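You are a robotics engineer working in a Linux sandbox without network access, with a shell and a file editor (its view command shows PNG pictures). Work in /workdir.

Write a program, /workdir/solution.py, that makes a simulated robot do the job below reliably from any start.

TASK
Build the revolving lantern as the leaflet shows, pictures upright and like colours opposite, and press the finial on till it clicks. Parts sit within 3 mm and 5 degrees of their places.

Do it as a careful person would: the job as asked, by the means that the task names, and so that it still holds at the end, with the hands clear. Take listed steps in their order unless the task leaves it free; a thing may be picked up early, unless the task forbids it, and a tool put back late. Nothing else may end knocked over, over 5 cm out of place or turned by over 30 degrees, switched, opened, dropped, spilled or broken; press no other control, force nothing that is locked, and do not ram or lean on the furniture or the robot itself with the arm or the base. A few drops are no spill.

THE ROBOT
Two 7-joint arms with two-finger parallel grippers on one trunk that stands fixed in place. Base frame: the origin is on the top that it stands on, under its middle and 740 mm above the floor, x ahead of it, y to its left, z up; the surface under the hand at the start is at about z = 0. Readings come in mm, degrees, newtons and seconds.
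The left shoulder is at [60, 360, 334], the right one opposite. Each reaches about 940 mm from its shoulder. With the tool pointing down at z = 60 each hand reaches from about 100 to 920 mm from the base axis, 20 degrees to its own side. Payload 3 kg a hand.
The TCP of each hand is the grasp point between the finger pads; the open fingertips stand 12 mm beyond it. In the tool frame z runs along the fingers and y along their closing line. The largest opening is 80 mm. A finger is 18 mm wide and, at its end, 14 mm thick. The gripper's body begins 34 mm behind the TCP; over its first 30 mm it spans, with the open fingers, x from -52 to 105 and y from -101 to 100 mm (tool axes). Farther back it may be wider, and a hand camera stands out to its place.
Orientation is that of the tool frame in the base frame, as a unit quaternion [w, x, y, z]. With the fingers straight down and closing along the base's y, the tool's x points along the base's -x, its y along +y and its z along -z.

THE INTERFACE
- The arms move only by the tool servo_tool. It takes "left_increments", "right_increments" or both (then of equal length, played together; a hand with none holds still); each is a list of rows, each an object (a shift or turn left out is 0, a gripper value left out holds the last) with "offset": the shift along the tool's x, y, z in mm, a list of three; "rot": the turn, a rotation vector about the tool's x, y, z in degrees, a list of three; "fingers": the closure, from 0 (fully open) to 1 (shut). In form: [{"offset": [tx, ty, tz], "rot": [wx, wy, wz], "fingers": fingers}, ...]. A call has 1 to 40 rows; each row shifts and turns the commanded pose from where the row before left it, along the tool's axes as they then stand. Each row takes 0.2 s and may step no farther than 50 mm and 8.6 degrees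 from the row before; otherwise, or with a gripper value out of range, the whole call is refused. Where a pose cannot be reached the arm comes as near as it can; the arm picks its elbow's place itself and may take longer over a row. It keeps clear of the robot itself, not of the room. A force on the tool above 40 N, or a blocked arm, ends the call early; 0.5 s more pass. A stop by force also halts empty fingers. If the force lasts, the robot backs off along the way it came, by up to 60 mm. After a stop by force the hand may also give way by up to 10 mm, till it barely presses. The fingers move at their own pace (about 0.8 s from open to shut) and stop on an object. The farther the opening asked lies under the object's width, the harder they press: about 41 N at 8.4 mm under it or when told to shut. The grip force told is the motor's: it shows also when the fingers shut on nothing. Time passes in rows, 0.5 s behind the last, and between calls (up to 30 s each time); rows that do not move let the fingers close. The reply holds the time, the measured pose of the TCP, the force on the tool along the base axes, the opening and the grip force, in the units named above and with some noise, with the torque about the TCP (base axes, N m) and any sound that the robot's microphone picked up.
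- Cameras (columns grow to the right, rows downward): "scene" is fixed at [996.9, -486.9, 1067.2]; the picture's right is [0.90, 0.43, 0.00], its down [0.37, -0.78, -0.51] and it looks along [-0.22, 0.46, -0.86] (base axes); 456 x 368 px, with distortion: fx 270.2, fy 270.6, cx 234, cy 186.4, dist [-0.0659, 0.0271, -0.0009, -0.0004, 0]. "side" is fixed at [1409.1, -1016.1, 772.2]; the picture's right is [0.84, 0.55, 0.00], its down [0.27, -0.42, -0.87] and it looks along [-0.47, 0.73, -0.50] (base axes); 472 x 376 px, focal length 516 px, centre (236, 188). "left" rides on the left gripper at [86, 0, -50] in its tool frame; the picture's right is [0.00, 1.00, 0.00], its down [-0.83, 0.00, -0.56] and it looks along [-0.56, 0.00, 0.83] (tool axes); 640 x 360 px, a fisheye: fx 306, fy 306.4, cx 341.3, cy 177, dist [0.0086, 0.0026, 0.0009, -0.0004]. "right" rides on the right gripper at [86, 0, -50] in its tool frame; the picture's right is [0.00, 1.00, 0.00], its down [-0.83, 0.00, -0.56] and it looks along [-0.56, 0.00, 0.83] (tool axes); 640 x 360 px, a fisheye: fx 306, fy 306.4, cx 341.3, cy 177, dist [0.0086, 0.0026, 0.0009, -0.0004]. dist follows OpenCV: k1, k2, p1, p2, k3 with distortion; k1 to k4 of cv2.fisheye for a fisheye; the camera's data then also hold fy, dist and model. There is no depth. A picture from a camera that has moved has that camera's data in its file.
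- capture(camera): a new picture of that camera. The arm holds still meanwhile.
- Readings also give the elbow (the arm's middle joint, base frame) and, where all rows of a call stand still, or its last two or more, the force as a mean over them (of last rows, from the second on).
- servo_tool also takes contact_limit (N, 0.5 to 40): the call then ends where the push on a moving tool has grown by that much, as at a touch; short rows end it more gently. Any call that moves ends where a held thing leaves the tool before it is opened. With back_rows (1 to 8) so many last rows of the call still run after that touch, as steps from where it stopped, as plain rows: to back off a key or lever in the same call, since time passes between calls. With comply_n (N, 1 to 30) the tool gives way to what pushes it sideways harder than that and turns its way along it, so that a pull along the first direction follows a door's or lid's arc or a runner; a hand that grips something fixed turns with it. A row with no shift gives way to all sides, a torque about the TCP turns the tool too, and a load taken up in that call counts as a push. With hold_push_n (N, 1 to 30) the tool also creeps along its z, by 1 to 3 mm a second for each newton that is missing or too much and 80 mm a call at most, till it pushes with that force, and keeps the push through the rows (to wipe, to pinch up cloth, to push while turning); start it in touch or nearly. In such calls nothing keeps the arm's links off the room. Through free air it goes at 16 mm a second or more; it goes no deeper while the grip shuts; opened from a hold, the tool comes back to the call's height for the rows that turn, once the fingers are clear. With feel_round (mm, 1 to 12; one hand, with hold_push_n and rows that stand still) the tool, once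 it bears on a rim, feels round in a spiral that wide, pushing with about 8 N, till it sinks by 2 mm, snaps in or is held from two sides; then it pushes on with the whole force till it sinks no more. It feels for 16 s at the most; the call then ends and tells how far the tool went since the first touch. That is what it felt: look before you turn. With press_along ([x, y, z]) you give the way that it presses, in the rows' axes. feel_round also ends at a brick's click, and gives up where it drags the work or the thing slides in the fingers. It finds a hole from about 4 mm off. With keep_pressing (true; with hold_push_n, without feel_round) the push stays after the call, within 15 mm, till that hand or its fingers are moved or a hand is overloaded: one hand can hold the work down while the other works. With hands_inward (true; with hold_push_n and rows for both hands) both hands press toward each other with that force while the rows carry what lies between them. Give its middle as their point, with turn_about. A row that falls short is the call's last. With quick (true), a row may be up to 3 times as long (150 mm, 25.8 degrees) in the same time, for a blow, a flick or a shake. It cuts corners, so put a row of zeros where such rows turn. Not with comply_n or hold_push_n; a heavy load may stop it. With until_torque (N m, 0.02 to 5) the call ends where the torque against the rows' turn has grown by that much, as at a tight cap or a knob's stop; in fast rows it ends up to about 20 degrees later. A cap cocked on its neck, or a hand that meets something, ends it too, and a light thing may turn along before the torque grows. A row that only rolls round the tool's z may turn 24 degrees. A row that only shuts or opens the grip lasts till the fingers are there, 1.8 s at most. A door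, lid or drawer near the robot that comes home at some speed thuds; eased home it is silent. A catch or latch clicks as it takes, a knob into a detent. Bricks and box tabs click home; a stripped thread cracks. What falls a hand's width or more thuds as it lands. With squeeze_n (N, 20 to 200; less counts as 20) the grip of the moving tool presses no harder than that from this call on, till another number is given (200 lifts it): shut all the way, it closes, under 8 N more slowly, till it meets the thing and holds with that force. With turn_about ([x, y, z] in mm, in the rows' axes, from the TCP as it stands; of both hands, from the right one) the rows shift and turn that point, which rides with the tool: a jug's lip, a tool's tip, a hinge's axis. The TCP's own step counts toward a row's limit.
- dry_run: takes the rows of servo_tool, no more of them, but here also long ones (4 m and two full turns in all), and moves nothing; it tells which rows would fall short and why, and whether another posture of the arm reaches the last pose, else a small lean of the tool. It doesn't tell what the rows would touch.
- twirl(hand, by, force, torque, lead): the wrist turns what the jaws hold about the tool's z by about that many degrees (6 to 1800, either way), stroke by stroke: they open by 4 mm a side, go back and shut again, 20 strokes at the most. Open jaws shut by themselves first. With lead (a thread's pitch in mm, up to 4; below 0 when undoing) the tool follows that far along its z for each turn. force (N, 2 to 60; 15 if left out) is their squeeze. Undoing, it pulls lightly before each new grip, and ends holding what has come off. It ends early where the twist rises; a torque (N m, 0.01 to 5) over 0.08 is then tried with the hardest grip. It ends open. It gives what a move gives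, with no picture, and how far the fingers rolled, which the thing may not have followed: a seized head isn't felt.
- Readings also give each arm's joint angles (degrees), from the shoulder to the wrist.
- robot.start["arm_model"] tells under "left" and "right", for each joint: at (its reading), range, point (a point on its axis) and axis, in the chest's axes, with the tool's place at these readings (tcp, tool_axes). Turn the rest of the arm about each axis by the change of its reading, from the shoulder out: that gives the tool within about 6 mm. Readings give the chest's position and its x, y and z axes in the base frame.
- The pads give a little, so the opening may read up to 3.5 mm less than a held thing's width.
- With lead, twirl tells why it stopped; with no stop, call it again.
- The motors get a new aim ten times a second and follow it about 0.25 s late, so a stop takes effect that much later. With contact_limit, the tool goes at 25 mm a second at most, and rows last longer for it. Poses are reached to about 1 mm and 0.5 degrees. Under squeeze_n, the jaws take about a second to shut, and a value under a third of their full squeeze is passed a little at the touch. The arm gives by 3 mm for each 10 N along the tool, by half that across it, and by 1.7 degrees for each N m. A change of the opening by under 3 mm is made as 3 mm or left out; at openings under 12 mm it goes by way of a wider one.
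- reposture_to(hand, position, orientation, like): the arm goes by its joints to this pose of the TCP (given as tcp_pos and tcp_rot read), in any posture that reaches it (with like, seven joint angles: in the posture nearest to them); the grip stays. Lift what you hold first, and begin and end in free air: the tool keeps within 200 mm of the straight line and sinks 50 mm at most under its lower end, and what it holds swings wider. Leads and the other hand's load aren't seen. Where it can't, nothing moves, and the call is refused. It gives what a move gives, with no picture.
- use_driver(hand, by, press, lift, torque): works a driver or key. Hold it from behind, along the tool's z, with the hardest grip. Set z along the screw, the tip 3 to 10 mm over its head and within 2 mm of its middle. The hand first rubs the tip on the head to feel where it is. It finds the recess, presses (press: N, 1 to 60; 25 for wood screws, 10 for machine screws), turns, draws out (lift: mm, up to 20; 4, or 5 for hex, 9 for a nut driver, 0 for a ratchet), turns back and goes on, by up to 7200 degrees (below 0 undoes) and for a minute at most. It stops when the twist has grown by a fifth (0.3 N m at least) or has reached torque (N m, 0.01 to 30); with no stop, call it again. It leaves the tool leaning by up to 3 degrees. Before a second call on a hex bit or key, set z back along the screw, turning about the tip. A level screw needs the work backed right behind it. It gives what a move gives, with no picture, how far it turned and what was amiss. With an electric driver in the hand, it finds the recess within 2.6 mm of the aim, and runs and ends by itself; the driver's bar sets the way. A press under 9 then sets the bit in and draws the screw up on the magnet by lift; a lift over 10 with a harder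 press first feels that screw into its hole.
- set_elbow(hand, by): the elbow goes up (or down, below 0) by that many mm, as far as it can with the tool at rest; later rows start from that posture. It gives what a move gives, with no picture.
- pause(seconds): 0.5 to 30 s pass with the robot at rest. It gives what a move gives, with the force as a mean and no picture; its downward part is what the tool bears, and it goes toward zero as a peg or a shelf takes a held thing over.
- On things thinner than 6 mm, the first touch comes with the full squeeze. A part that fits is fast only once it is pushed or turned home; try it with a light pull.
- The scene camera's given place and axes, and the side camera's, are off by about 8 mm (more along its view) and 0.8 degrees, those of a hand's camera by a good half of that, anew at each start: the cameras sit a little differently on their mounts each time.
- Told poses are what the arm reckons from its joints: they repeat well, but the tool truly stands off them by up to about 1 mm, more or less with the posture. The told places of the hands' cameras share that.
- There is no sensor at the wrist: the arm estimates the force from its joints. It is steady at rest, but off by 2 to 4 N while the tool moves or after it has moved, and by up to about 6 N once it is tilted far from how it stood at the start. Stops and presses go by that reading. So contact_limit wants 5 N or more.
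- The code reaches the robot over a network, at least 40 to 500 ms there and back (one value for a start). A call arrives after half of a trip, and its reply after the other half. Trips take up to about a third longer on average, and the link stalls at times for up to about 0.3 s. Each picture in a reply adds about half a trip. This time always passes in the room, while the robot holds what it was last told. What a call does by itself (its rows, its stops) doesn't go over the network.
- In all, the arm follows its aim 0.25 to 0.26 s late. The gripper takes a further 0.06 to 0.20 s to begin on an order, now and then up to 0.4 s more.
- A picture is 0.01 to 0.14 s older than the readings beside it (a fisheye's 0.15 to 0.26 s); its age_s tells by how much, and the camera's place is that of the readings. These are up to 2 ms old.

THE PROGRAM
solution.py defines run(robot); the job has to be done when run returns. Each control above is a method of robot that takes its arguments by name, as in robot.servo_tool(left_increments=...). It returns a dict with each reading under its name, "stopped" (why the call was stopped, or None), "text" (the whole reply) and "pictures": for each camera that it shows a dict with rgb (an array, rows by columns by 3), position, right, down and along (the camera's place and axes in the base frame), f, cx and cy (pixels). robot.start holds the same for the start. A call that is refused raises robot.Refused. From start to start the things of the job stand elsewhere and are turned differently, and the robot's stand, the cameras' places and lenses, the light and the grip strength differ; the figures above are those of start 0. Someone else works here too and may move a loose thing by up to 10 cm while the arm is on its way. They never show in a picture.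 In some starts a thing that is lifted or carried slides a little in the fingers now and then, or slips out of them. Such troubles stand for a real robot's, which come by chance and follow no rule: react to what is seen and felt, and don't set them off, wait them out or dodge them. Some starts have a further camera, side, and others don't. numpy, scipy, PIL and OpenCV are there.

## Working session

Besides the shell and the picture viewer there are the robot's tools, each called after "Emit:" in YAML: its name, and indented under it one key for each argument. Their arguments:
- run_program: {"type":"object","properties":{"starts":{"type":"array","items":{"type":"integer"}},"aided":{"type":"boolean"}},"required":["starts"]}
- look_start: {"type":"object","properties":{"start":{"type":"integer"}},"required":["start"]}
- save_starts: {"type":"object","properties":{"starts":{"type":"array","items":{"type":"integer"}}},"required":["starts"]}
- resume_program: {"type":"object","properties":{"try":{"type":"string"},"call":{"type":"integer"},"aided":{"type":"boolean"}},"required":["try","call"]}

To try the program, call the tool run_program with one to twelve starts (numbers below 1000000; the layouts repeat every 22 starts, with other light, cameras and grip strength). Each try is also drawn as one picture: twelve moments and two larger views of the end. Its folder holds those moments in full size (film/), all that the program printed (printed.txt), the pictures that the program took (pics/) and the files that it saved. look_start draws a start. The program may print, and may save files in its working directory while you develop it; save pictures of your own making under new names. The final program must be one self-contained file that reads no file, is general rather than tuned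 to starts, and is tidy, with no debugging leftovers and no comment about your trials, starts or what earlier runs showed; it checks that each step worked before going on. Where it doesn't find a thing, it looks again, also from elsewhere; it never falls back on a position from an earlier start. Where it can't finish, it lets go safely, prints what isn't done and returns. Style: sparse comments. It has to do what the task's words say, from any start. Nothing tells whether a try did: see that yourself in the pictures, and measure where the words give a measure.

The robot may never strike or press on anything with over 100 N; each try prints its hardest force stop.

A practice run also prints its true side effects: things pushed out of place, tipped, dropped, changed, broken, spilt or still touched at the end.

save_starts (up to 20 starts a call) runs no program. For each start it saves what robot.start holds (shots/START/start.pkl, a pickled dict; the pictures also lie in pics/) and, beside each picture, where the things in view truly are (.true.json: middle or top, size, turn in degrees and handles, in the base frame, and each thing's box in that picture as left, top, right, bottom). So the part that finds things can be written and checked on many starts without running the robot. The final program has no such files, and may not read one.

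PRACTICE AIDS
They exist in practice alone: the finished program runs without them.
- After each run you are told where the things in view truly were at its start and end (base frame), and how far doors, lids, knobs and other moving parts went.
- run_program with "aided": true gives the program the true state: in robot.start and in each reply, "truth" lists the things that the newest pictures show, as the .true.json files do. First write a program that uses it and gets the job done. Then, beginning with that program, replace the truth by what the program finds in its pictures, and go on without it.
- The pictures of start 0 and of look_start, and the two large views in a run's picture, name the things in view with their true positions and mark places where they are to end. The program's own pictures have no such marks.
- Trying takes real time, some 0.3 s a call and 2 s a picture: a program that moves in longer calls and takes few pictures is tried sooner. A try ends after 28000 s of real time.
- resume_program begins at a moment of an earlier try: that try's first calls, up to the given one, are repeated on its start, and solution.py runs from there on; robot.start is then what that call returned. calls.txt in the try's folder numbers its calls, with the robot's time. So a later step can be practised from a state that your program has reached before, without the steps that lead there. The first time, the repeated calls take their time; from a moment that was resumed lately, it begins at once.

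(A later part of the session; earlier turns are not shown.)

View /workdir/view/v.png

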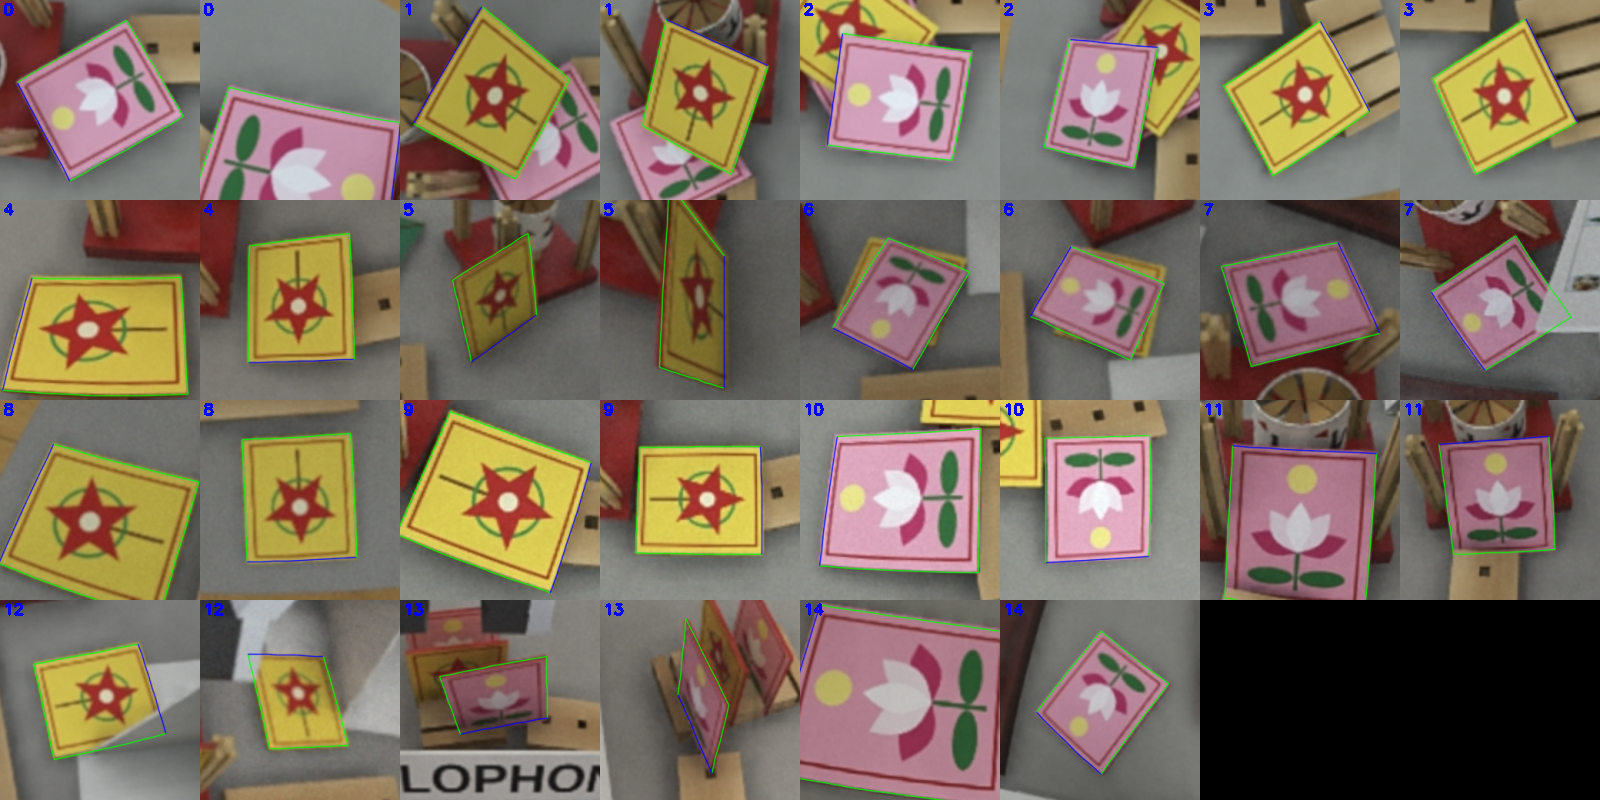

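Emit:
run_program:
  starts: [2]
  aided: true

```text
start 2: the program ran to its end; ended at 328 s after 153 calls; force stops 0; side effects: none; picture: runs/065_start2/film.png
truly, at the start (base frame, mm): lantern base middle [687.0, -79.0, 11.0], turned 96.0 degrees; lantern light middle [847.0, -47.0, 9.0], turned -130.0 degrees; spindle middle [728.0, 48.0, 47.0], turned 98.0 degrees; paper drum middle [868.0, 45.0, 36.0], turned -163.0 degrees; grooved post middle [723.0, 87.0, 73.0], turned 98.0 degrees; grooved post middle [717.0, 127.0, 73.0], turned 98.0 degrees; grooved post middle [712.0, 167.0, 73.0], turned 98.0 degrees; grooved post middle [707.0, 206.0, 73.0], turned 98.0 degrees; yellow lantern panel middle [859.0, 366.0, 63.0], turned 120.0 degrees; pink lantern panel middle [830.0, 349.0, 63.0], turned 120.0 degrees; yellow lantern panel middle [797.0, 330.0, 63.0], turned 120.0 degrees; pink lantern panel middle [765.0, 311.0, 63.0], turned 120.0 degrees; top frame middle [815.0, -462.0, 14.0], turned 92.0 degrees; lantern roof middle [794.0, -278.0, 31.0], turned 14.0 degrees; finial middle [812.0, -167.0, 9.0], turned 159.0 degrees; beater middle [405.0, -294.0, 63.0], turned -90.0 degrees
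truly, at the end (base frame, mm): lantern base middle [687.0, -79.0, 11.0], turned 96.0 degrees; lantern light middle [847.0, -47.0, 9.0], turned -130.0 degrees; spindle middle [728.0, 48.0, 47.0], turned 98.0 degrees; paper drum middle [868.0, 45.0, 36.0], turned -163.0 degrees; grooved post middle [723.0, 87.0, 73.0], turned 98.0 degrees; grooved post middle [717.0, 127.0, 73.0], turned 98.0 degrees; grooved post middle [712.0, 167.0, 73.0], turned 98.0 degrees; grooved post middle [707.0, 206.0, 73.0], turned 98.0 degrees; yellow lantern panel middle [859.0, 366.0, 63.0], turned 120.0 degrees; pink lantern panel middle [502.0, -148.0, 2.0], turned -30.0 degrees; yellow lantern panel middle [795.0, 329.0, 63.0], turned 120.0 degrees; pink lantern panel middle [764.0, 311.0, 63.0], turned 120.0 degrees; top frame middle [815.0, -462.0, 14.0], turned 92.0 degrees; lantern roof middle [794.0, -278.0, 31.0], turned 14.0 degrees; finial middle [812.0, -167.0, 9.0], turned 159.0 degrees; xylophone board middle [350.0, -100.0, 9.0], turned -90.0 degrees
spot [ 520. -140.   10.    0.] 103.58388
laid [[  0.86  -0.03  -0.5  545.62]
 [ -0.5    0.01  -0.86 -96.12]
 [  0.03   1.    -0.     1.85]
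 [  0.     0.     0.     1.  ]] [([859.0, 366.0, 63.0], 2), ([518.0, -143.0, 2.0], 90), ([795.0, 329.0, 63.0], 0), ([764.0, 311.0, 63.0], 3)]
down [ 578.9 -122.8   12.7] [ 0.9  0.5 -0.1]
gap 0.0
gap 0.0
gap 0.0
gap 0.0
down [ 579.1 -124.8   12.7] [-0.7  0.7  0.9]
gap 0.0
gap 0.0
gap 0.0
gap 0.0
```

```bash
cd /workdir; for f in runs/04[6-9]*/log.txt runs/05[0-59]*/log.txt runs/06[0-3]*/log.txt; do awk -v f=$(basename $(dirname $f)) '/^JOB/{j=$2} /^RAKE/{j="rake"} /carry option/{j="finial-carry"} /NOTE slid/{print f, NR, j, $0}' $f; done | head -70
```

```text
047_start52 558 post#0 NOTE slid [-0.2  0.1 -3.4]
047_start52 1542 frame NOTE slid [-1.4 -0.5 -4.4]
047_start55 1856 finial NOTE slid [ 3.3 -1.   2.9]
047_start55 2076 finial NOTE slid [-0.4  3.1  0.5]
047_start55 2115 finial NOTE slid [-0.4  3.   6.4]
048_start61 1363 panel#1 NOTE slid [ 0.4  2.5 -6.4]
048_start67 214 spindle NOTE slid [0.2 1.  3.9]
048_start67 253 spindle NOTE slid [-2.9 -1.5 -5.2]
048_start77 608 drum NOTE slid [-2.7  0.4 -6.7]
048_start77 982 post#2 NOTE slid [ 2.8 -0.1 -9.1]
059_start86 754 post#0 NOTE slid [ -0.2  -0.8 -18. ]
059_start86 1836 roof NOTE slid [ 0.9 -0.8 -6.7]
059_start90 745 post#0 NOTE slid [ 2.9 -4.4  3. ]
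059_start91 992 panel#0 NOTE slid [ 1.  -0.9 -5.9]
059_start91 1402 frame NOTE slid [-1.5 -0.4 -7.2]
059_start92 1365 frame NOTE slid [-0.4 -1.3 -4.9]
060_start114 958 panel#0 NOTE slid [-0.3 -0.3 -6.6]
060_start119 1375 panel#3 NOTE slid [-0.5  0.3 -5.5]
060_start119 1759 frame NOTE slid [ 0.5  0.1 -3.9]
060_start121 375 spindle NOTE slid [0.3 1.3 4.7]
060_start121 415 spindle NOTE slid [-1.6 -1.9 -4.9]
061_start18 346 spindle NOTE slid [-0.3 -2.1 -3.3]
062_start122 606 post#3 NOTE slid [  0.3   0.2 -19.9]
062_start124 355 rake NOTE slid [ 0.3 -0.4 12. ]
062_start124 436 rake NOTE slid [  0.    0.5 -13.5]
062_start126 222 spindle NOTE slid [-0.1  0.9  4.5]
062_start126 260 spindle NOTE slid [ 2.1 -1.8 -5.6]
062_start127 1288 panel#3 NOTE slid [-0.2 -1.6 -6.7]
063_start132 193 rake NOTE slid [ -0.9  -4.1 -24.4]
063_start132 260 light NOTE slid [-0.8 -0.3 -3.6]
063_start132 279 light NOTE slid [-0.9 -0.2  3.9]
063_start137 198 rake NOTE slid [-0.7 -4.7 -0.1]
```

```bash
cd /workdir; ls; ls dev | head -150; wc -l src/*.py; cat dev/build.py
```

```text
dev
pics
runs
shots
solution.py
src
start0
view
build.py
cp.py
cpb.py
data.py
det.py
det2.py
det3.py
det4.py
dims.py
draw.py
e1.py
e10.py
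e11.py
e12.py
e13.py
e14.py
e15.py
e16.py
e2.py
e3.py
e4.py
e5.py
e6.py
e7.py
e8.py
e9.py
est.py
ev.sh
ev2.sh
exp.py
feas.py
feas2.py
feas3.py
feas4.py
feas5.py
fv.py
hooks.py
kin.py
lg.sh
lib0.py
load.py
m1.py
m2.py
m3.py
m4.py
m5.py
m6.py
m7.py
meas.py
mem.py
mk.sh
mock.py
montage.py
p1.py
p2.py
p3.py
par.sh
plan1.py
res.py
show.py
src_060
src_062
st.py
sub.py
t1.py
t10.py
t11.py
t12.py
t13.py
t14.py
t15.py
t16.py
t17.py
t18.py
t2.py
t3.py
t4.py
t40.py
t41.py
t42.py
t43.py
t44.py
t45.py
t46.py
t5.py
t50.py
t51.py
t52.py
t53.py
t54.py
t55.py
t56.py
t57.py
t6.py
t60.py
t61.py
t62.py
t63.py
t64.py
t65.py
t66.py
t67.py
t68.py
t69.py
t7.py
t70.py
t71.py
t72.py
t8.py
t9.py
tab.py
tab2.py
top.py
vis.py
world0.py
x1.py
x10.py
x11.py
x2.py
x3.py
x4.py
x5.py
x6.py
x7.py
x8.py
x9.py
x9a.py
x9b.py
    92 src/a_geom.py
   167 src/b_arm.py
    81 src/c_parts.py
   119 src/d_view.py
   172 src/e_find.py
   148 src/f_fit.py
    82 src/f_mounts.py
   153 src/g_scene.py
   105 src/h_plan.py
   169 src/i_body.py
   373 src/j_build.py
   428 src/k_builder.py
    13 src/l_run.py
  2102 total
import glob,sys,re
def text(files,final=False):
    out=''.join(open(f).read() for f in files)
    if final: out=''.join(l for l in out.splitlines(True) if not l.rstrip().endswith('#DEV'))
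    return out
def load(*extra):
    import types
    m=types.ModuleType('sol'); src=text(sorted(glob.glob('/workdir/src/[a-x]_*.py'))+list(extra))
    open('/tmp/sol_all.py','w').write(src)
    exec(compile(src,'/tmp/sol_all.py','exec'),m.__dict__); sys.modules['sol']=m
    return m
if __name__=='__main__':
    final='final' in sys.argv
    extra=[a for a in sys.argv[1:] if a.endswith('.py')]
    open('/workdir/solution.py','w').write(text(sorted(glob.glob('/workdir/src/[a-x]_*.py'))+extra,final))
```

```bash
cd /workdir; cat src/a_geom.py src/b_arm.py src/c_parts.py
```

```text
"""Builds the revolving lantern with two arms and their hand cameras (mm, degrees, base frame)."""
import itertools
from collections import namedtuple

import cv2
import numpy as np
from scipy.linalg import block_diag
from scipy.optimize import least_squares
from scipy.spatial.transform import Rotation

HANDS = ('right', 'left')
OTHER = {'right': 'left', 'left': 'right'}
UP = np.array([0., 0., 1.])


class Failed(Exception):
    """A step could not be done."""


class Refusal(Failed):
    """The robot would not make a move."""


class NoWay(Failed):
    """No clear way leads to a pose."""


class Lost(Failed):
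    """A thing was searched for in vain."""


class Missing(Failed):
    """A thing is not where it should be."""

    def __init__(self, name, how='is not where it was'):
        super().__init__(f'the {kind_of(name)} {how}')
        self.name = name


# ---------------------------------------------------------------- poses

def pose(x=0., y=0., z=0., yaw=0., pitch=0., roll=0.):
    T = np.eye(4)
    T[:3, :3] = Rotation.from_euler('ZYX', [yaw, pitch, roll], degrees=True).as_matrix()
    T[:3, 3] = x, y, z
    return T


def twist(d):
    T = np.eye(4)
    T[:3, :3] = Rotation.from_rotvec(d[3:], degrees=True).as_matrix()
    T[:3, 3] = d[:3]
    return T


def moved(T, shift):
    T = np.array(T)
    T[..., :3, 3] += shift
    return T


def apply(T, points):
    return np.asarray(points, float) @ T[:3, :3].T + T[:3, 3]


def inv(T):
    return np.linalg.inv(T)


def unit(v):
    return v / (np.linalg.norm(v, axis=-1, keepdims=True) + 1e-12)


def dot(a, b):
    return (a * b).sum(-1)


def yaw_of(T):
    return np.degrees(np.arctan2(T[1, 0], T[0, 0]))


def lean_of(T):
    return np.degrees(np.arccos(np.clip(T[2, 2], -1, 1)))


def rotvec(R):
    return Rotation.from_matrix(R).as_rotvec(degrees=True)


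def tool_pose(point, heading, tilt=0., spin=0.):
    """Fingers leaning by tilt toward heading; with no spin the camera rides on the upper side."""
    return pose(*point, heading, 180 - tilt) @ pose(yaw=180 + spin)


# ---------------------------------------------------------------- arm model

LINKS = ((0, 0, 0), (0, 0, -90), (0, 316, 90), (82.5, 0, 90), (-82.5, 384, -90), (0, 0, 90), (88, 0, 90))
TOOL_LENGTH = 207.
STRAIGHT_ELBOW = np.arctan2(82.5, 316) + np.arctan2(82.5, 384)


class Arm:
    def __init__(self, hand, chest):
        self.hand = hand
        s = self.side = 1 if hand == 'right' else -1
        self.shoulder = np.array(chest, float) + [60, -360 * s, 0]
        self.signs = np.array([s, 1, s, -1, s, -1, s])
        self.zero = np.array([0, 0, 0, 0, 0, 180, 0])
        self.low = np.radians([-156, -92, -156, -166, -156, 10, -45 * s - 154])
        self.high = np.radians([156, 92, 156, -35, 156, 200, -45 * s + 154])
        # Balls (x, y, z, radius) that cover the links, by the frame that they ride on.
        self.link_balls = {
            2: [(0, 0, -190, 75), (0, 0, -100, 75), (40, 0, -20, 85)],
            3: [(0, 0, 45, 75), (0, 0, -45, 75), (-70, 50, 0, 78)],
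            4: [(0, 0, -275, 64), (0, 0, -228, 64), (0, 60 * s, -185, 44), (0, 80 * s, -150, 37),
                (0, 85 * s, -120, 36), (0, 85 * s, -90, 37), (0, 85 * s, -55, 44), (0, 82 * s, 0, 57),
                (0, 38 * s, 0, 57), (0, -6 * s, 0, 57)],
            7: [(0, 0, -228, 54), (0, 0, -190, 54)]}
        body = [(x, y, -46, 15) for x in (-11, 11) for y in np.linspace(-90, 90, 13)]
        body += [(0, y, -70, 27) for y in np.linspace(-79, 79, 9)]
        body += [(0, y, -90, 28) for y in np.linspace(-77, 77, 7)]
        body += [(x, y, -62, 18) for x in (-16, 16) for y in (-30, -10, 10, 30)]
        body += [(-42, y, z, 14) for y in (-8, 8) for z in (-53, -71)]
        body += [(x, y, z, 15) for x in (85, 100) for y in (-7, 7) for z in (-58, -73)]
        body += [(40, 0, -88, 20), (62, 0, -80, 20), (0, 0, -128, 50), (0, 0, -155, 50),
                 (0, -68 * s, -134, 33), (0, 65 * s, -120, 18), (0, 90 * s, -120, 18)]
        self.body_balls = np.array(body, float)

    def from_readings(self, angles):
        return np.radians(self.zero + self.signs * np.array(angles, float))

    def to_readings(self, q):
        return ((np.degrees(q) - self.zero) * self.signs).tolist()

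    def frames(self, q):
        q = np.atleast_2d(q)
        T, out = moved(np.eye(4), self.shoulder), []
        for (a, d, alpha), angle in zip(LINKS, q.T):
            turn = np.tile(np.eye(4), (len(q), 1, 1))
            turn[:, 0, 0] = turn[:, 1, 1] = np.cos(angle)
            turn[:, 1, 0] = np.sin(angle)
            turn[:, 0, 1] = -turn[:, 1, 0]
            turn[:, 2, 3] = d
            T = T @ pose(a, roll=alpha) @ turn
            out.append(T)
        return np.stack(out + [T @ pose(z=TOOL_LENGTH, yaw=180)], 1)

    def allows(self, q):
        return ((q > self.low) & (q < self.high)).all(-1)

    def may_reach(self, T):
        flange = T[:, :3, 3] - TOOL_LENGTH * T[:, :3, 2] - self.shoulder
        along = dot(flange, T[:, :3, 2])
        return np.hypot(np.sqrt(np.abs(dot(flange, flange) - along**2)) - 88, along) < 718

    def solve(self, T, swivel):
        """Joints for tool poses T with the elbow swung sideways by swivel; nan where out of reach."""
        upper, fore = np.hypot(316, 82.5), np.hypot(384, 82.5)
        axis = T[:, :3, 2]
        flange = T[:, :3, 3] - TOOL_LENGTH * axis - self.shoulder
        forearm = unit(flange) - .5 * UP
        swivel = np.radians(swivel)[:, None]
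        for _ in range(12):
            wrist = flange - 88 * unit(forearm - dot(forearm, axis)[:, None] * axis)
            d = np.linalg.norm(wrist, axis=1, keepdims=True)
            u = wrist / d
            across = unit(np.cross(UP, u))
            v = np.cos(swivel) * np.cross(u, across) + np.sin(swivel) * across
            rise = np.arccos(np.clip((upper**2 + d**2 - fore**2) / (2 * upper * d), -1, 1)) + np.arctan2(82.5, 316)
            fall = np.arccos(np.clip((fore**2 + d**2 - upper**2) / (2 * fore * d), -1, 1)) + np.arctan2(82.5, 384)
            forearm = np.cos(fall) * u - np.sin(fall) * v
        z3, x3 = np.cos(rise) * u + np.sin(rise) * v, np.sin(rise) * u - np.cos(rise) * v
        back = np.where(dot(z3[:, :2], u[:, :2]) < 0, -1, 1)
        q = np.zeros((len(T), 7))
        q[:, 0] = np.arctan2(back * z3[:, 1], back * z3[:, 0])
        q[:, 1] = back * np.arccos(z3[:, 2])
        local = np.einsum('nji,nj->ni', self.frames(q)[:, 2, :3, :3], x3)
        q[:, 2] = np.arctan2(local[:, 1], local[:, 0])
        q[:, 3] = -(rise + fall)[:, 0]
        R = self.frames(q)[:, 3, :3, :3].transpose(0, 2, 1) @ T[:, :3, :3]
        q[:, 4] = np.arctan2(-R[:, 2, 2], R[:, 0, 2])
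        q[:, 5] = np.arccos(np.clip(-R[:, 1, 2], -1, 1))
        middle = (self.low[6] + self.high[6]) / 2
        q[:, 6] = (np.arctan2(R[:, 1, 1], -R[:, 1, 0]) - middle + np.pi) % (2 * np.pi) - np.pi + middle
        miss = np.linalg.norm(self.frames(q)[:, 7, :3, 3] - T[:, :3, 3], axis=1)
        q[(miss > .5) | ~self.allows(q)] = np.nan
        return q

    def follow(self, q, T, steps):
        """Joints after a straight servo move from q to the tool poses T; nan where it falls short."""
        lost = np.isnan(q[:, 0])
        q = np.where(lost[:, None], (self.low + self.high) / 2, q)
        for left in list(range(steps, 0, -1)) + [1]:
            F = self.frames(q)
            axes, tcp = F[:, :7, :3, 2], F[:, 7, :3, 3]
            J = np.concatenate([np.cross(axes, tcp[:, None] - F[:, :7, :3, 3]) / 300, axes], 2)
            turn = np.radians(rotvec(T[:, :3, :3] @ F[:, 7, :3, :3].transpose(0, 2, 1)))
            error = np.hstack([(T[:, :3, 3] - tcp) / 300, turn])[..., None] / left
            q = q + (J @ np.linalg.solve(J.transpose(0, 2, 1) @ J + 1e-5 * np.eye(6), error))[..., 0]
            lost |= ~self.allows(q)
        q[lost | (np.abs(error).max((1, 2)) > .02)] = np.nan
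        return q

    def hand_balls(self, gap):
        rows = [(x, 7, z, 6.5) for x in (-3, 3) for z in (5.5, -3)] + [(0, 11, -14, 10), (0, 15, -26, 11)]
        fingers = [(x, s * (gap / 2 + y), z, r) for x, y, z, r in rows for s in (-1, 1)]
        return np.vstack([fingers, self.body_balls])

    def balls(self, q, tool_balls=None):
        F = self.frames(q)
        parts = list(self.link_balls.items()) + ([] if tool_balls is None else [(7, tool_balls)])
        return np.concatenate([placed_balls(F[:, i], np.array(b, float)) for i, b in parts], 1)


def placed_balls(T, balls):
    centres = balls[:, :3] @ T[:, :3, :3].transpose(0, 2, 1) + T[:, None, :3, 3]
    return np.concatenate([centres, np.broadcast_to(balls[:, 3:], centres.shape[:2] + (1,))], 2)


Solid = namedtuple('Solid', 'form pose half paint')


def clearances(solids, balls, cap=60.):
    """Gap between each ball (x, y, z, radius) and the nearest solid."""
    flat = np.ascontiguousarray(balls.reshape(-1, 4).T, np.float32)
    best = np.full(flat.shape[1], cap, np.float32)
    low, high = (flat[:3] - flat[3]).min(1, initial=1e6) - cap, (flat[:3] + flat[3]).max(1, initial=-1e6) + cap
    for s in solids:
        R, origin = s.pose[:3, :3].astype(np.float32), s.pose[:3, 3:].astype(np.float32)
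        extent = np.abs(R) @ s.half
        if (origin[:, 0] + extent < low).any() or (origin[:, 0] - extent > high).any():
            continue
        d = np.abs(R.T @ (flat[:3] - origin)) - s.half[:, None].astype(np.float32)
        near = np.flatnonzero(np.maximum(np.maximum(d[0], d[1]), d[2]) - flat[3] < best)
        r = 0 if s.form == 'box' else s.half[0]
        x, y, z = d[0, near] + r, d[1, near] + r, d[2, near]
        side = np.hypot(np.maximum(x, 0), np.maximum(y, 0)) + np.minimum(np.maximum(x, y), 0) - r
        full = np.hypot(np.maximum(side, 0), np.maximum(z, 0)) + np.minimum(np.maximum(side, z), 0)
        if s.form == 'ball':
            full = np.sqrt(x * x + y * y + (z + r)**2) - r
        best[near] = np.minimum(best[near], full - flat[3, near])
    return best.reshape(balls.shape[:-1])


def cast(solids, eye, rays):
    """Distance along each ray to each solid; inf where it misses."""
    out = np.full((len(solids), len(rays)), np.inf)
    for row, s in zip(out, solids):
        o, d = (eye - s.pose[:3, 3]) @ s.pose[:3, :3], rays @ s.pose[:3, :3] + 1e-12
        enter, leave = ((-np.sign(d) * s.half - o) / d).max(1), ((np.sign(d) * s.half - o) / d).min(1)
        if s.form != 'box':
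            n = 2 if s.form == 'rod' else 3
            a, b = dot(d[:, :n], d[:, :n]), d[:, :n] @ o[:n]
            root = b * b - a * (o[:n] @ o[:n] - s.half[0]**2)
            half = np.sign(root) * np.sqrt(np.abs(root))
            enter, leave = np.maximum(enter, (-b - half) / a), np.minimum(leave, (-b + half) / a)
        hit = (enter < leave) & (enter > 0)
        row[hit] = enter[hit]
    return out


# ---------------------------------------------------------------- parts

def box(hx, hy, z0, z1, x=0., y=0., paint=None):
    return Solid('box', pose(x, y, (z0 + z1) / 2), np.array([hx, hy, (z1 - z0) / 2]), paint)


def rod(r, z0, z1, paint=None):
    return box(r, r, z0, z1, paint=paint)._replace(form='rod')


def ball(r, z, paint=None):
    return box(r, r, z - r, z + r, paint=paint)._replace(form='ball')


def slope(x0, z0, x1, z1, half_width, paint=None):
    T = pose((x0 + x1) / 2, 0, (z0 + z1) / 2, pitch=np.degrees(np.arctan2(x1 - x0, z1 - z0)))
    return Solid('box', T, np.array([2, half_width, np.hypot(x1 - x0, z1 - z0) / 2]), paint)


CORNERS = ((53, 53), (-53, 53), (-53, -53), (53, -53))
POST_SLOTS = (-40, 0, 40, 80)
PANEL_SLOTS = (-55.5, -18.5, 18.5, 55.5)

# A part has its origin in the middle of its lowest face; the outlines of painted solids are looked for.
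SHAPES = {
    'base': [box(70, 70, 0, 18, paint='lacquer'), rod(24.5, 18, 21.8, 'lacquer'), rod(24.5, 21.8, 22, 'gold')]
    + [box(4.5, 4.5, 18, 18.05, x, y, 'dark') for x, y in CORNERS],
    'light': [rod(20, 0, 16.5), rod(20, 16.5, 18, 'ivory'), rod(3.3, 18, 18.05, 'dark')],
    'spindle': [rod(3, 0, 81, 'wood'), rod(7, 12, 27, 'wood')],
    'drum': [rod(34, 0, 54), rod(33, 54, 54.1, 'fan'), rod(7, 54, 72, 'red')],
    'post': [box(4, 4, 5, 127, paint='wood'), box(3, 3, 1, 131, paint='vague'), box(2, 2, 0, 132, paint='wood'),
             box(7.8, 7.8, 11, 121, paint='wood')],
    'panel': [box(48, 2, 0, 109, paint='print'), box(48, 2, 108.9, 109.05, paint='red')],
    'frame': [box(70, 16.85, 0, 12, 0, s, 'lacquer') for s in (-53.15, 53.15)]
    + [box(16.85, 70, 0, 12, s, 0, 'lacquer') for s in (-53.15, 53.15)]
    + [box(4.8, 4.8, 12, 12.05, x, y, 'dark') for x, y in CORNERS],
    'roof': [box(35, 35, 0, 10), box(63, 63, 10, 12.8, paint='green'), box(50, 50, 12, 19, paint='vague'),
             box(31, 31, 19, 29, paint='vague'), box(15, 15, 29, 37, paint='vague'),
             box(13, 13, 35.5, 53, paint='maroon'), rod(2.9, 53, 59, 'gold'), rod(2.9, 59, 61, 'vague')],
    'finial': [ball(9.9, 9.95, 'wood'), ball(6.6, 21.3, 'wood'), ball(3, 26, 'wood'), rod(9.3, 0, 3.4, 'wood'),
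               rod(10.2, 2.4, 10, 'wood')],
    'post stand': [box(100, 30, 0, 18, paint='wood')],
    'panel stand': [box(45, 75, 0, 26, paint='wood')],
    'unknown': [box(260, 1200, 0, 270, 700)],
    'leaflet': [slope(95, 1, -55, 264, 210, 'paper'), slope(-94, 0, -57, 262, 128),
                box(96, 210, 0, 4, paint='paper')],
}
# Flat marks that are looked for as well.
MARKS = {'panel': [mark for y in (-2, 2) for s in (-1, 1) for mark in (
             box(0, 0, 5.2, 103.8, 40.7 * s, y, 'line'), box(40.7, 0, *[54.5 + 49.3 * s] * 2, 0, y, 'line'))],
         'roof': [mark for a in (-13, 13) for b in (-6.1, 0, 6.1) for mark in (
             box(.05, 1.2, 39.1, 49.1, a, b, 'slit'), box(1.2, .05, 39.1, 49.1, b, a, 'slit'))],
         'finial': [rod(3.2, -.05, 0, 'black')]}
LOOKS = {kind: shape + MARKS.get(kind, []) for kind, shape in SHAPES.items()}


def kind_of(name):
    return name.split('#')[0]


def middle_of(kind):
    return UP * SHAPES[kind][0].pose[2, 3]


def footing(kind, T):
    """The level frame in the middle of a part that is pitched over."""
    return pose(*apply(T, middle_of(kind)), np.degrees(np.arctan2(-T[0, 1], T[1, 1])))


def upended(kind, T):
    return T @ pose(*2 * middle_of(kind), roll=180)


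def placed(T, solids):
    return [s._replace(pose=T @ s.pose) for s in solids]


def solids_of(name, T):
    return placed(T, SHAPES[kind_of(name)])
```

```bash
cd /workdir; cat src/d_view.py src/e_find.py
```

```text
# ---------------------------------------------------------------- pictures

def ramp(x, start, end):
    return np.clip((x - start) / (end - start), 0, 1)


def likeness(paint, rgb):
    """How well colours, given relative to the table's grey, match a paint (0 to 1)."""
    r, g, b = np.moveaxis(np.maximum(rgb, .05), -1, 0)
    warm, blue, bright = np.log(r / g), np.log(b / g), np.maximum(r, g)
    if paint in ('red', 'lacquer'):
        return ramp(warm, .4, .75) * ramp(blue, -.35, -.2) * ramp(bright, .3, .45)
    if paint == 'maroon':
        return ramp(warm, .14, .32) * ramp(blue, -.25, -.14)
    if paint == 'slit':
        return ramp(warm, .36, .18)
    if paint == 'green':
        return ramp(warm, -.15, -.35)
    if paint in ('wood', 'gold', 'fan'):
        return ramp(blue, -.1, -.22) * ramp(warm, 0, .08) * ramp(warm, .8, .55)
    if paint == 'cream':
        return ramp(bright, 1.15, 1.4) * ramp(blue, -.02, -.06) * ramp(warm, .2, .1)
    if paint == 'ivory':
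        return ramp(blue, -.04, -.09) * ramp(warm, .18, .11) * ramp(bright, .5, .7)
    if paint == 'colour':
        return ramp(np.hypot(warm, blue), .2, .3)
    if paint == 'white':
        return ramp(np.minimum(g, b), .85, 1.3)
    if paint == 'dark':
        return ramp(bright, .95, .65)
    if paint == 'black':
        return ramp(bright, .6, .35)
    if paint == 'pink':
        return ramp(warm, .2, .3) * ramp(warm, .75, .6) * ramp(blue, -.16, .06) * ramp(bright, .55, .75)
    if paint == 'yellow':
        return ramp(blue, -.48, -.62) * ramp(warm, .6, .45) * ramp(warm, -.15, -.05) * ramp(bright, .55, .75)
    if paint == 'print':
        return np.maximum(ramp(warm, .25, .4), ramp(blue, -.5, -.65))
    return ramp(np.hypot(warm, blue), .2, .1) * ramp(bright, .5, .7)


CAMERA = pose(86, 0, -50, pitch=-34)


def finger_boxes(gap):
    return [s for y in (-1, 1) for s in (box(9.5, 8, -8, 13, 0, y * (gap / 2 + 7.5)),
                                         box(11, 14, -36, -8, 0, y * (gap / 2 + 15)))]


class View:
    """A picture from a hand's fisheye camera."""

    def __init__(self, picture, hand, tool, gap):
        self.hand, self.tool, self.rgb = hand, tool, picture['rgb']
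        self.told = np.eye(4)
        self.told[:3, :3] = Rotation.from_matrix(
            np.array([picture['right'], picture['down'], picture['along']], float).T).as_matrix()
        # The place told with the picture wanders against that of the tool, so it is not used.
        self.told[:3, 3] = (tool @ CAMERA)[:3, 3]
        self.pose, self.slack = self.told, 0.
        self.focal = np.array([picture['f'], picture.get('fy', picture['f'])])
        self.centre = np.array([picture['cx'], picture['cy']])
        self.lens = np.r_[picture['dist'][3::-1], 1]
        self.size = np.array(self.rgb.shape[1::-1])
        self.fingers = placed(tool, finger_boxes(gap))
        self.image = None

    @property
    def eye(self):
        return self.pose[:3, 3]

    def project(self, points):
        X = (points - self.eye) @ self.pose[:3, :3]
        r = np.hypot(X[..., 0], X[..., 1]) + 1e-9
        angle = np.minimum(np.arctan2(r, X[..., 2]), 1.5)
        return X[..., :2] * (angle * np.polyval(self.lens, angle**2) / r)[..., None] * self.focal + self.centre

    def local_rays(self, pixels):
        x = (pixels - self.centre) / self.focal
        angle = radius = np.linalg.norm(x, axis=-1) + 1e-9
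        for _ in range(4):
            angle = radius / np.polyval(self.lens, angle**2)
        return np.concatenate([x * (np.sin(angle) / radius)[..., None], np.cos(angle)[..., None]], -1)

    def rays(self, pixels):
        return self.local_rays(pixels) @ self.pose[:3, :3].T

    def shows(self, pixels, margin=3):
        inside = ((pixels > margin) & (pixels < self.size - 1 - margin)).all(-1)
        return inside & (np.linalg.norm((pixels - self.centre) / self.focal, axis=-1) < 1.04)

    def sees(self, points, solids=(), slack=3.):
        distance = np.linalg.norm(points - self.eye, axis=1)
        first = cast(self.fingers + list(solids), self.eye, unit(points - self.eye)).min(0)
        return self.shows(self.project(points)) & (first > distance - slack)

    def read(self, image, pixels):
        pixels = pixels.astype(np.float32)
        return cv2.remap(image, pixels[..., 0], pixels[..., 1], cv2.INTER_LINEAR, borderMode=cv2.BORDER_REPLICATE)

    def colours(self, points):
        return self.read(self.image, self.project(points)[None])[0]

    def balance(self, grey):
        """Scales the colours by the table's grey, or by the one given if too little of the table shows."""
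        table = grid(np.arange(660, 930, 10), np.arange(-550, 450, 10), [0])
        pixels = self.project(table)
        seen = self.read(self.rgb, pixels[None])[0][self.sees(table)].astype(float)
        seen = seen[np.ptp(seen, axis=1) < .2 * seen.max(1)]
        if len(seen) > 150:
            grey = np.median(seen, 0)
        self.image = cv2.GaussianBlur((self.rgb / grey).astype(np.float32), (0, 0), .6)
        return grey


def grid(*axes):
    return np.array(list(itertools.product(*axes)), float)


# ---------------------------------------------------------------- finding parts

def spots(paint, weight, z, points):
    return [(paint, z, x, y, weight / len(points)) for x, y in points]


def circle(r, n=12, x=0.):
    a = np.arange(n) * 2 * np.pi / n
    return np.c_[x + r * np.cos(a), r * np.sin(a)]


def outline(hx, hy, n=5):
    t = np.linspace(-.85, .85, n)
    return np.vstack([grid(t * hx, (-hy, hy)), grid((-hx, hx), t * hy)])


# Turns to try, and the colours expected (weight over 0) or not (under 0) around a part on the table.
PROBES = {
    'base': (range(0, 90, 5), spots('red', .5, 18, outline(63, 63)) + spots('red', .5, 18, outline(30, 30, 3))
             + spots('red', -.7, 18, outline(82, 82))),
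    'frame': (range(0, 90, 5), spots('red', .5, 24, outline(62, 62)) + spots('red', .5, 24, outline(43, 43))
              + spots('red', -.6, 24, outline(82, 82)) + spots('red', -.6, 24, outline(15, 15, 2))),
    'roof': (range(0, 90, 5), spots('green', .7, 12, outline(57, 57)) + spots('red', .3, 54, circle(7, 6))
             + spots('green', -.7, 12, outline(71, 71))),
    'light': ([0], spots('cream', 1, 18, np.vstack([circle(9), circle(16)])) + spots('cream', -1, 18, circle(27))),
    'drum': ([0], spots('fan', .7, 54, circle(24, 17)) + spots('red', .5, 72, circle(3, 4))
             + spots('fan', -.5, 54, circle(41, 17))),
    'finial': (range(0, 360, 15), spots('wood', .5, 10, circle(7, 8)) + spots('wood', .5, 6, circle(3.5, 6, 13))
               + spots('wood', -.8, 10, circle(28, 16, 4)) + spots('wood', -.4, 10, circle(15, 8)[2:7])
               + spots('red', -1, 10, circle(16, 8, 4)) + spots('green', -1, 10, circle(16, 8, 4))),
    'post stand': (range(0, 360, 3), spots('wood', .7, 18, outline(94, 24, 7))
                   + spots('wood', .3, 120, grid(POST_SLOTS, [0])) + spots('wood', -.7, 18, outline(110, 40, 7))),
    'panel stand': (range(0, 180, 4), spots('print', .4, 110, grid((-40, -20, 0, 20, 40), PANEL_SLOTS))
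                    + spots('print', .6, 54, grid((-40, -20, 0, 20, 40), PANEL_SLOTS))
                    + spots('print', -.7, 110, outline(60, 68)) + spots('red', -.5, 18, outline(30, 36))),
    'leaflet': (np.arange(-21, 21.1, 1.5), [p for inset, weight in ((6, .5), (-6, -.5)) for p in
                spots('white', weight, 2, grid([96 - inset], np.linspace(-200, 200, 21)))
                + spots('white', weight, 2, grid(range(-10, 91, 10), (inset - 210, 210 - inset)))]),
}


TINTS = {'light': 'cream', 'spindle': 'wood', 'drum': 'fan', 'post': 'wood', 'panel': 'pink', 'frame': 'red',
         'roof': 'green', 'finial': 'wood'}


class Maps:
    """Several views laid over each other on level planes."""
    CELL, MARGIN = 2, 130

    def __init__(self, views, solids, x_range=(440, 960), y_range=(-720, 1000)):
        self.views, self.solids, self.layers = views, solids, {}
        self.xs, self.ys = (np.arange(*r, self.CELL, dtype=np.float32) for r in (x_range, y_range))
        self.depths, self.proofs = [], []
        for v in views:
            pixels = np.stack(np.meshgrid(*(np.arange(0, n + 4, 4.) for n in v.size)), -1)
            rays = v.rays(pixels)
            hits = cast(v.fingers + solids, v.eye, rays.reshape(-1, 3)).reshape(-1, *pixels.shape[:2])
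            depth, wooden = hits.min(0), np.array([s.paint == 'wood' for s in v.fingers + solids])[hits.argmin(0)]
            self.depths.append(np.where(v.shows(pixels), np.minimum(depth, 650), 0).astype(np.float32))
            ahead = v.eye[0] - v.eye[2] * rays[..., 0] / np.minimum(rays[..., 2], -.01)
            proof = np.where(np.isfinite(depth), .35 * ~wooden, (ahead > 480) & (ahead < 930))
            self.proofs.append(cv2.erode(proof.astype(np.float32), None))

    def plane(self, z):
        """For each view, where it shows the cells at a height, and how much it counts there."""
        points = np.stack(np.meshgrid(self.xs, self.ys, [z]), -1)[:, :, 0]
        for v, depth in zip(self.views, self.depths):
            pixels, distance = v.project(points).astype(np.float32), np.linalg.norm(points - v.eye, axis=-1)
            weight = (v.read(depth, pixels / 4) > distance - 5) * np.minimum(300 / distance, 1)
            yield pixels, weight.astype(np.float32)

    def layer(self, paint, z):
        if (paint, z) not in self.layers:
            total = weights = 0
            for v, (pixels, weight) in zip(self.views, self.plane(z)):
                like = v.read(likeness(paint, v.image).astype(np.float32), pixels)
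                total, weights = total + like * weight, weights + weight
            self.layers[paint, z] = np.pad(cv2.GaussianBlur(total / (weights + .1), (0, 0), .8), self.MARGIN)
        return self.layers[paint, z]

    def clutter(self):
        """Low blocks wherever something coloured shows beside the known things."""
        layer = self.layer('colour', 10)[self.MARGIN:-self.MARGIN, self.MARGIN:-self.MARGIN]
        rows, columns = np.nonzero(cv2.erode(layer, np.ones((3, 3))) > .6)
        points = np.c_[self.xs[columns], self.ys[rows], np.full((len(rows), 2), [10, 0])]
        cells = np.unique(np.rint(points[clearances(self.solids, points) > 9, :2] / 16), axis=0) * 16
        return [box(10, 10, 0, 10, x, y) for x, y in cells]

    def find(self, kind, count=1, floor=0, apart=40):
        """The best places for a part that stands upright at a height, as (score, pose)."""
        yaws, probes = PROBES[kind]
        best = np.full((len(self.ys), len(self.xs)), -9, np.float32)
        turn = np.zeros_like(best)
        for yaw in yaws:
            score, R = np.zeros_like(best), pose(yaw=yaw)[:2, :2]
            for paint, z, x, y, weight in probes:
                i, j = np.rint(R @ [x, y] / self.CELL).astype(int) + self.MARGIN
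                score = cv2.scaleAdd(self.layer(paint, floor + z)[j:j + len(self.ys), i:i + len(self.xs)], weight, score)
            turn[score > best] = yaw
            best = np.maximum(best, score)
        found = []
        for _ in range(count):
            j, i = np.unravel_index(best.argmax(), best.shape)
            found.append((float(best[j, i]), pose(self.xs[i], self.ys[j], floor, turn[j, i])))
            best[np.hypot(self.xs - self.xs[i], self.ys[:, None] - self.ys[j]) < apart] = -9
        return found

    def find_panels(self, tint):
        """Poses of panels that would show as the largest patches of a tint."""
        corners = np.array([(-48, 0, 0), (48, 0, 0), (48, 109, 0), (-48, 109, 0)], float)
        for v in self.views:
            mask = cv2.morphologyEx(np.uint8(likeness(tint, v.image) > .5), cv2.MORPH_CLOSE, np.ones((7, 7)))
            for patch in sorted(cv2.findContours(mask, cv2.RETR_EXTERNAL, cv2.CHAIN_APPROX_NONE)[0], key=cv2.contourArea)[-2:]:
                rays = v.local_rays(patch[:, 0])
                hull = cv2.convexHull(np.float32(rays[:, :2] / rays[:, 2:]))
                quad = next(q for slack in np.geomspace(.005, 9, 60) if len(q := cv2.approxPolyDP(hull, slack, True)) < 5)
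                for turn in range(2 * (len(quad) == 4 and cv2.contourArea(patch) > 600)):
                    _, turns, shifts, _ = cv2.solvePnPGeneric(corners, np.roll(quad, turn, 0), np.eye(3), None,
                                                              flags=cv2.SOLVEPNP_IPPE)
                    for r, t in zip(turns, shifts):
                        yield v.pose @ twist(np.r_[t[:, 0], np.degrees(r[:, 0])]) @ pose(roll=-90)

    def unexplained(self, paint, heights):
        """How surely each cell (x, y, z) holds a paint; it proves most where the bare table should show."""
        likes, space = [likeness(paint, v.image).astype(np.float32) for v in self.views], []
        for z in heights:
            total = weights = 0
            for v, like, proof, (pixels, weight) in zip(self.views, likes, self.proofs, self.plane(z)):
                like = v.read(like, pixels)
                weight = weight * (1 - like * (1 - v.read(proof, pixels / 4)))
                total, weights = total + like * weight, weights + weight
            space.append((total / (weights + .6 + z / 200)).T**2)
        return np.pad(np.stack(space, -1), 1)

    def find_fallen(self, kind, tint, count=16):
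        """The best poses for a part at any slant, as (score, pose): random ones are bred to fill its paint."""
        space, middle = self.unexplained(tint, range(0, 190, self.CELL)), middle_of(kind)
        corner, random = np.array([self.xs[0], self.ys[0], 0]) - self.CELL, np.random.default_rng(0)
        cells = np.argwhere(space > .02)
        space[tuple(cells.T)] *= clearances(self.solids, np.c_[corner + self.CELL * cells, np.ones(len(cells))], 2) > 0
        points = middle + random.uniform(-85, 85, (200000, 3))
        tinted = [s for s in SHAPES[kind] if s.paint not in (None, 'red', 'maroon', 'gold')]
        gaps = clearances(tinted, np.c_[points, np.zeros(len(points))])
        inside = random.permutation(points[np.argsort(gaps)[:max(40, (gaps < 0).sum())]])
        probes = np.vstack([inside[:40], points[(gaps > 7) & (gaps < 10)][:40]]) - middle

        def scores(R, t):
            at = np.rint((probes @ R.as_matrix().transpose(0, 2, 1) + t[:, None] - corner) / self.CELL).astype(int)
            return space[tuple(np.clip(at, 0, np.array(space.shape) - 1).T)].T @ np.repeat([1, -.8], 40) / 40

        if not space.any():
            return []
        odds = space[tuple(cells.T)].astype(float)**2 + 1e-9
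        t = corner + self.CELL * random.choice(cells, 200 * 300, p=odds / odds.sum()).astype(float)
        R = Rotation.from_quat(random.normal(size=(len(t), 4)))
        best = np.argsort(-np.concatenate([scores(R[k], t[k]) for k in np.split(np.arange(len(t)), 20)]))[:200]
        R, t = R[best], t[best]
        for spread in np.geomspace(8, .7, 16):
            each, jitter = np.repeat(np.arange(len(t)), 30), random.normal(0, spread, (len(t) * 30, 6))
            jitter[::30] = 0
            R, t = Rotation.from_rotvec(1.3 * jitter[:, 3:], degrees=True) * R[each], t[each] + jitter[:, :3]
            values = scores(R, t).reshape(-1, 30)
            best = 30 * np.arange(len(values)) + values.argmax(1)
            R, t = R[best], t[best]
        found = []
        for k in np.argsort(-values.max(1)):
            T = twist(np.r_[t[k], R[k].as_rotvec(degrees=True)]) @ moved(np.eye(4), -middle)
            if all(np.abs(apply(T - other, [middle, 2 * middle])).max() > 7 for _, other in found):
                found.append((values[k].max(), T))
        return found[:count]
```

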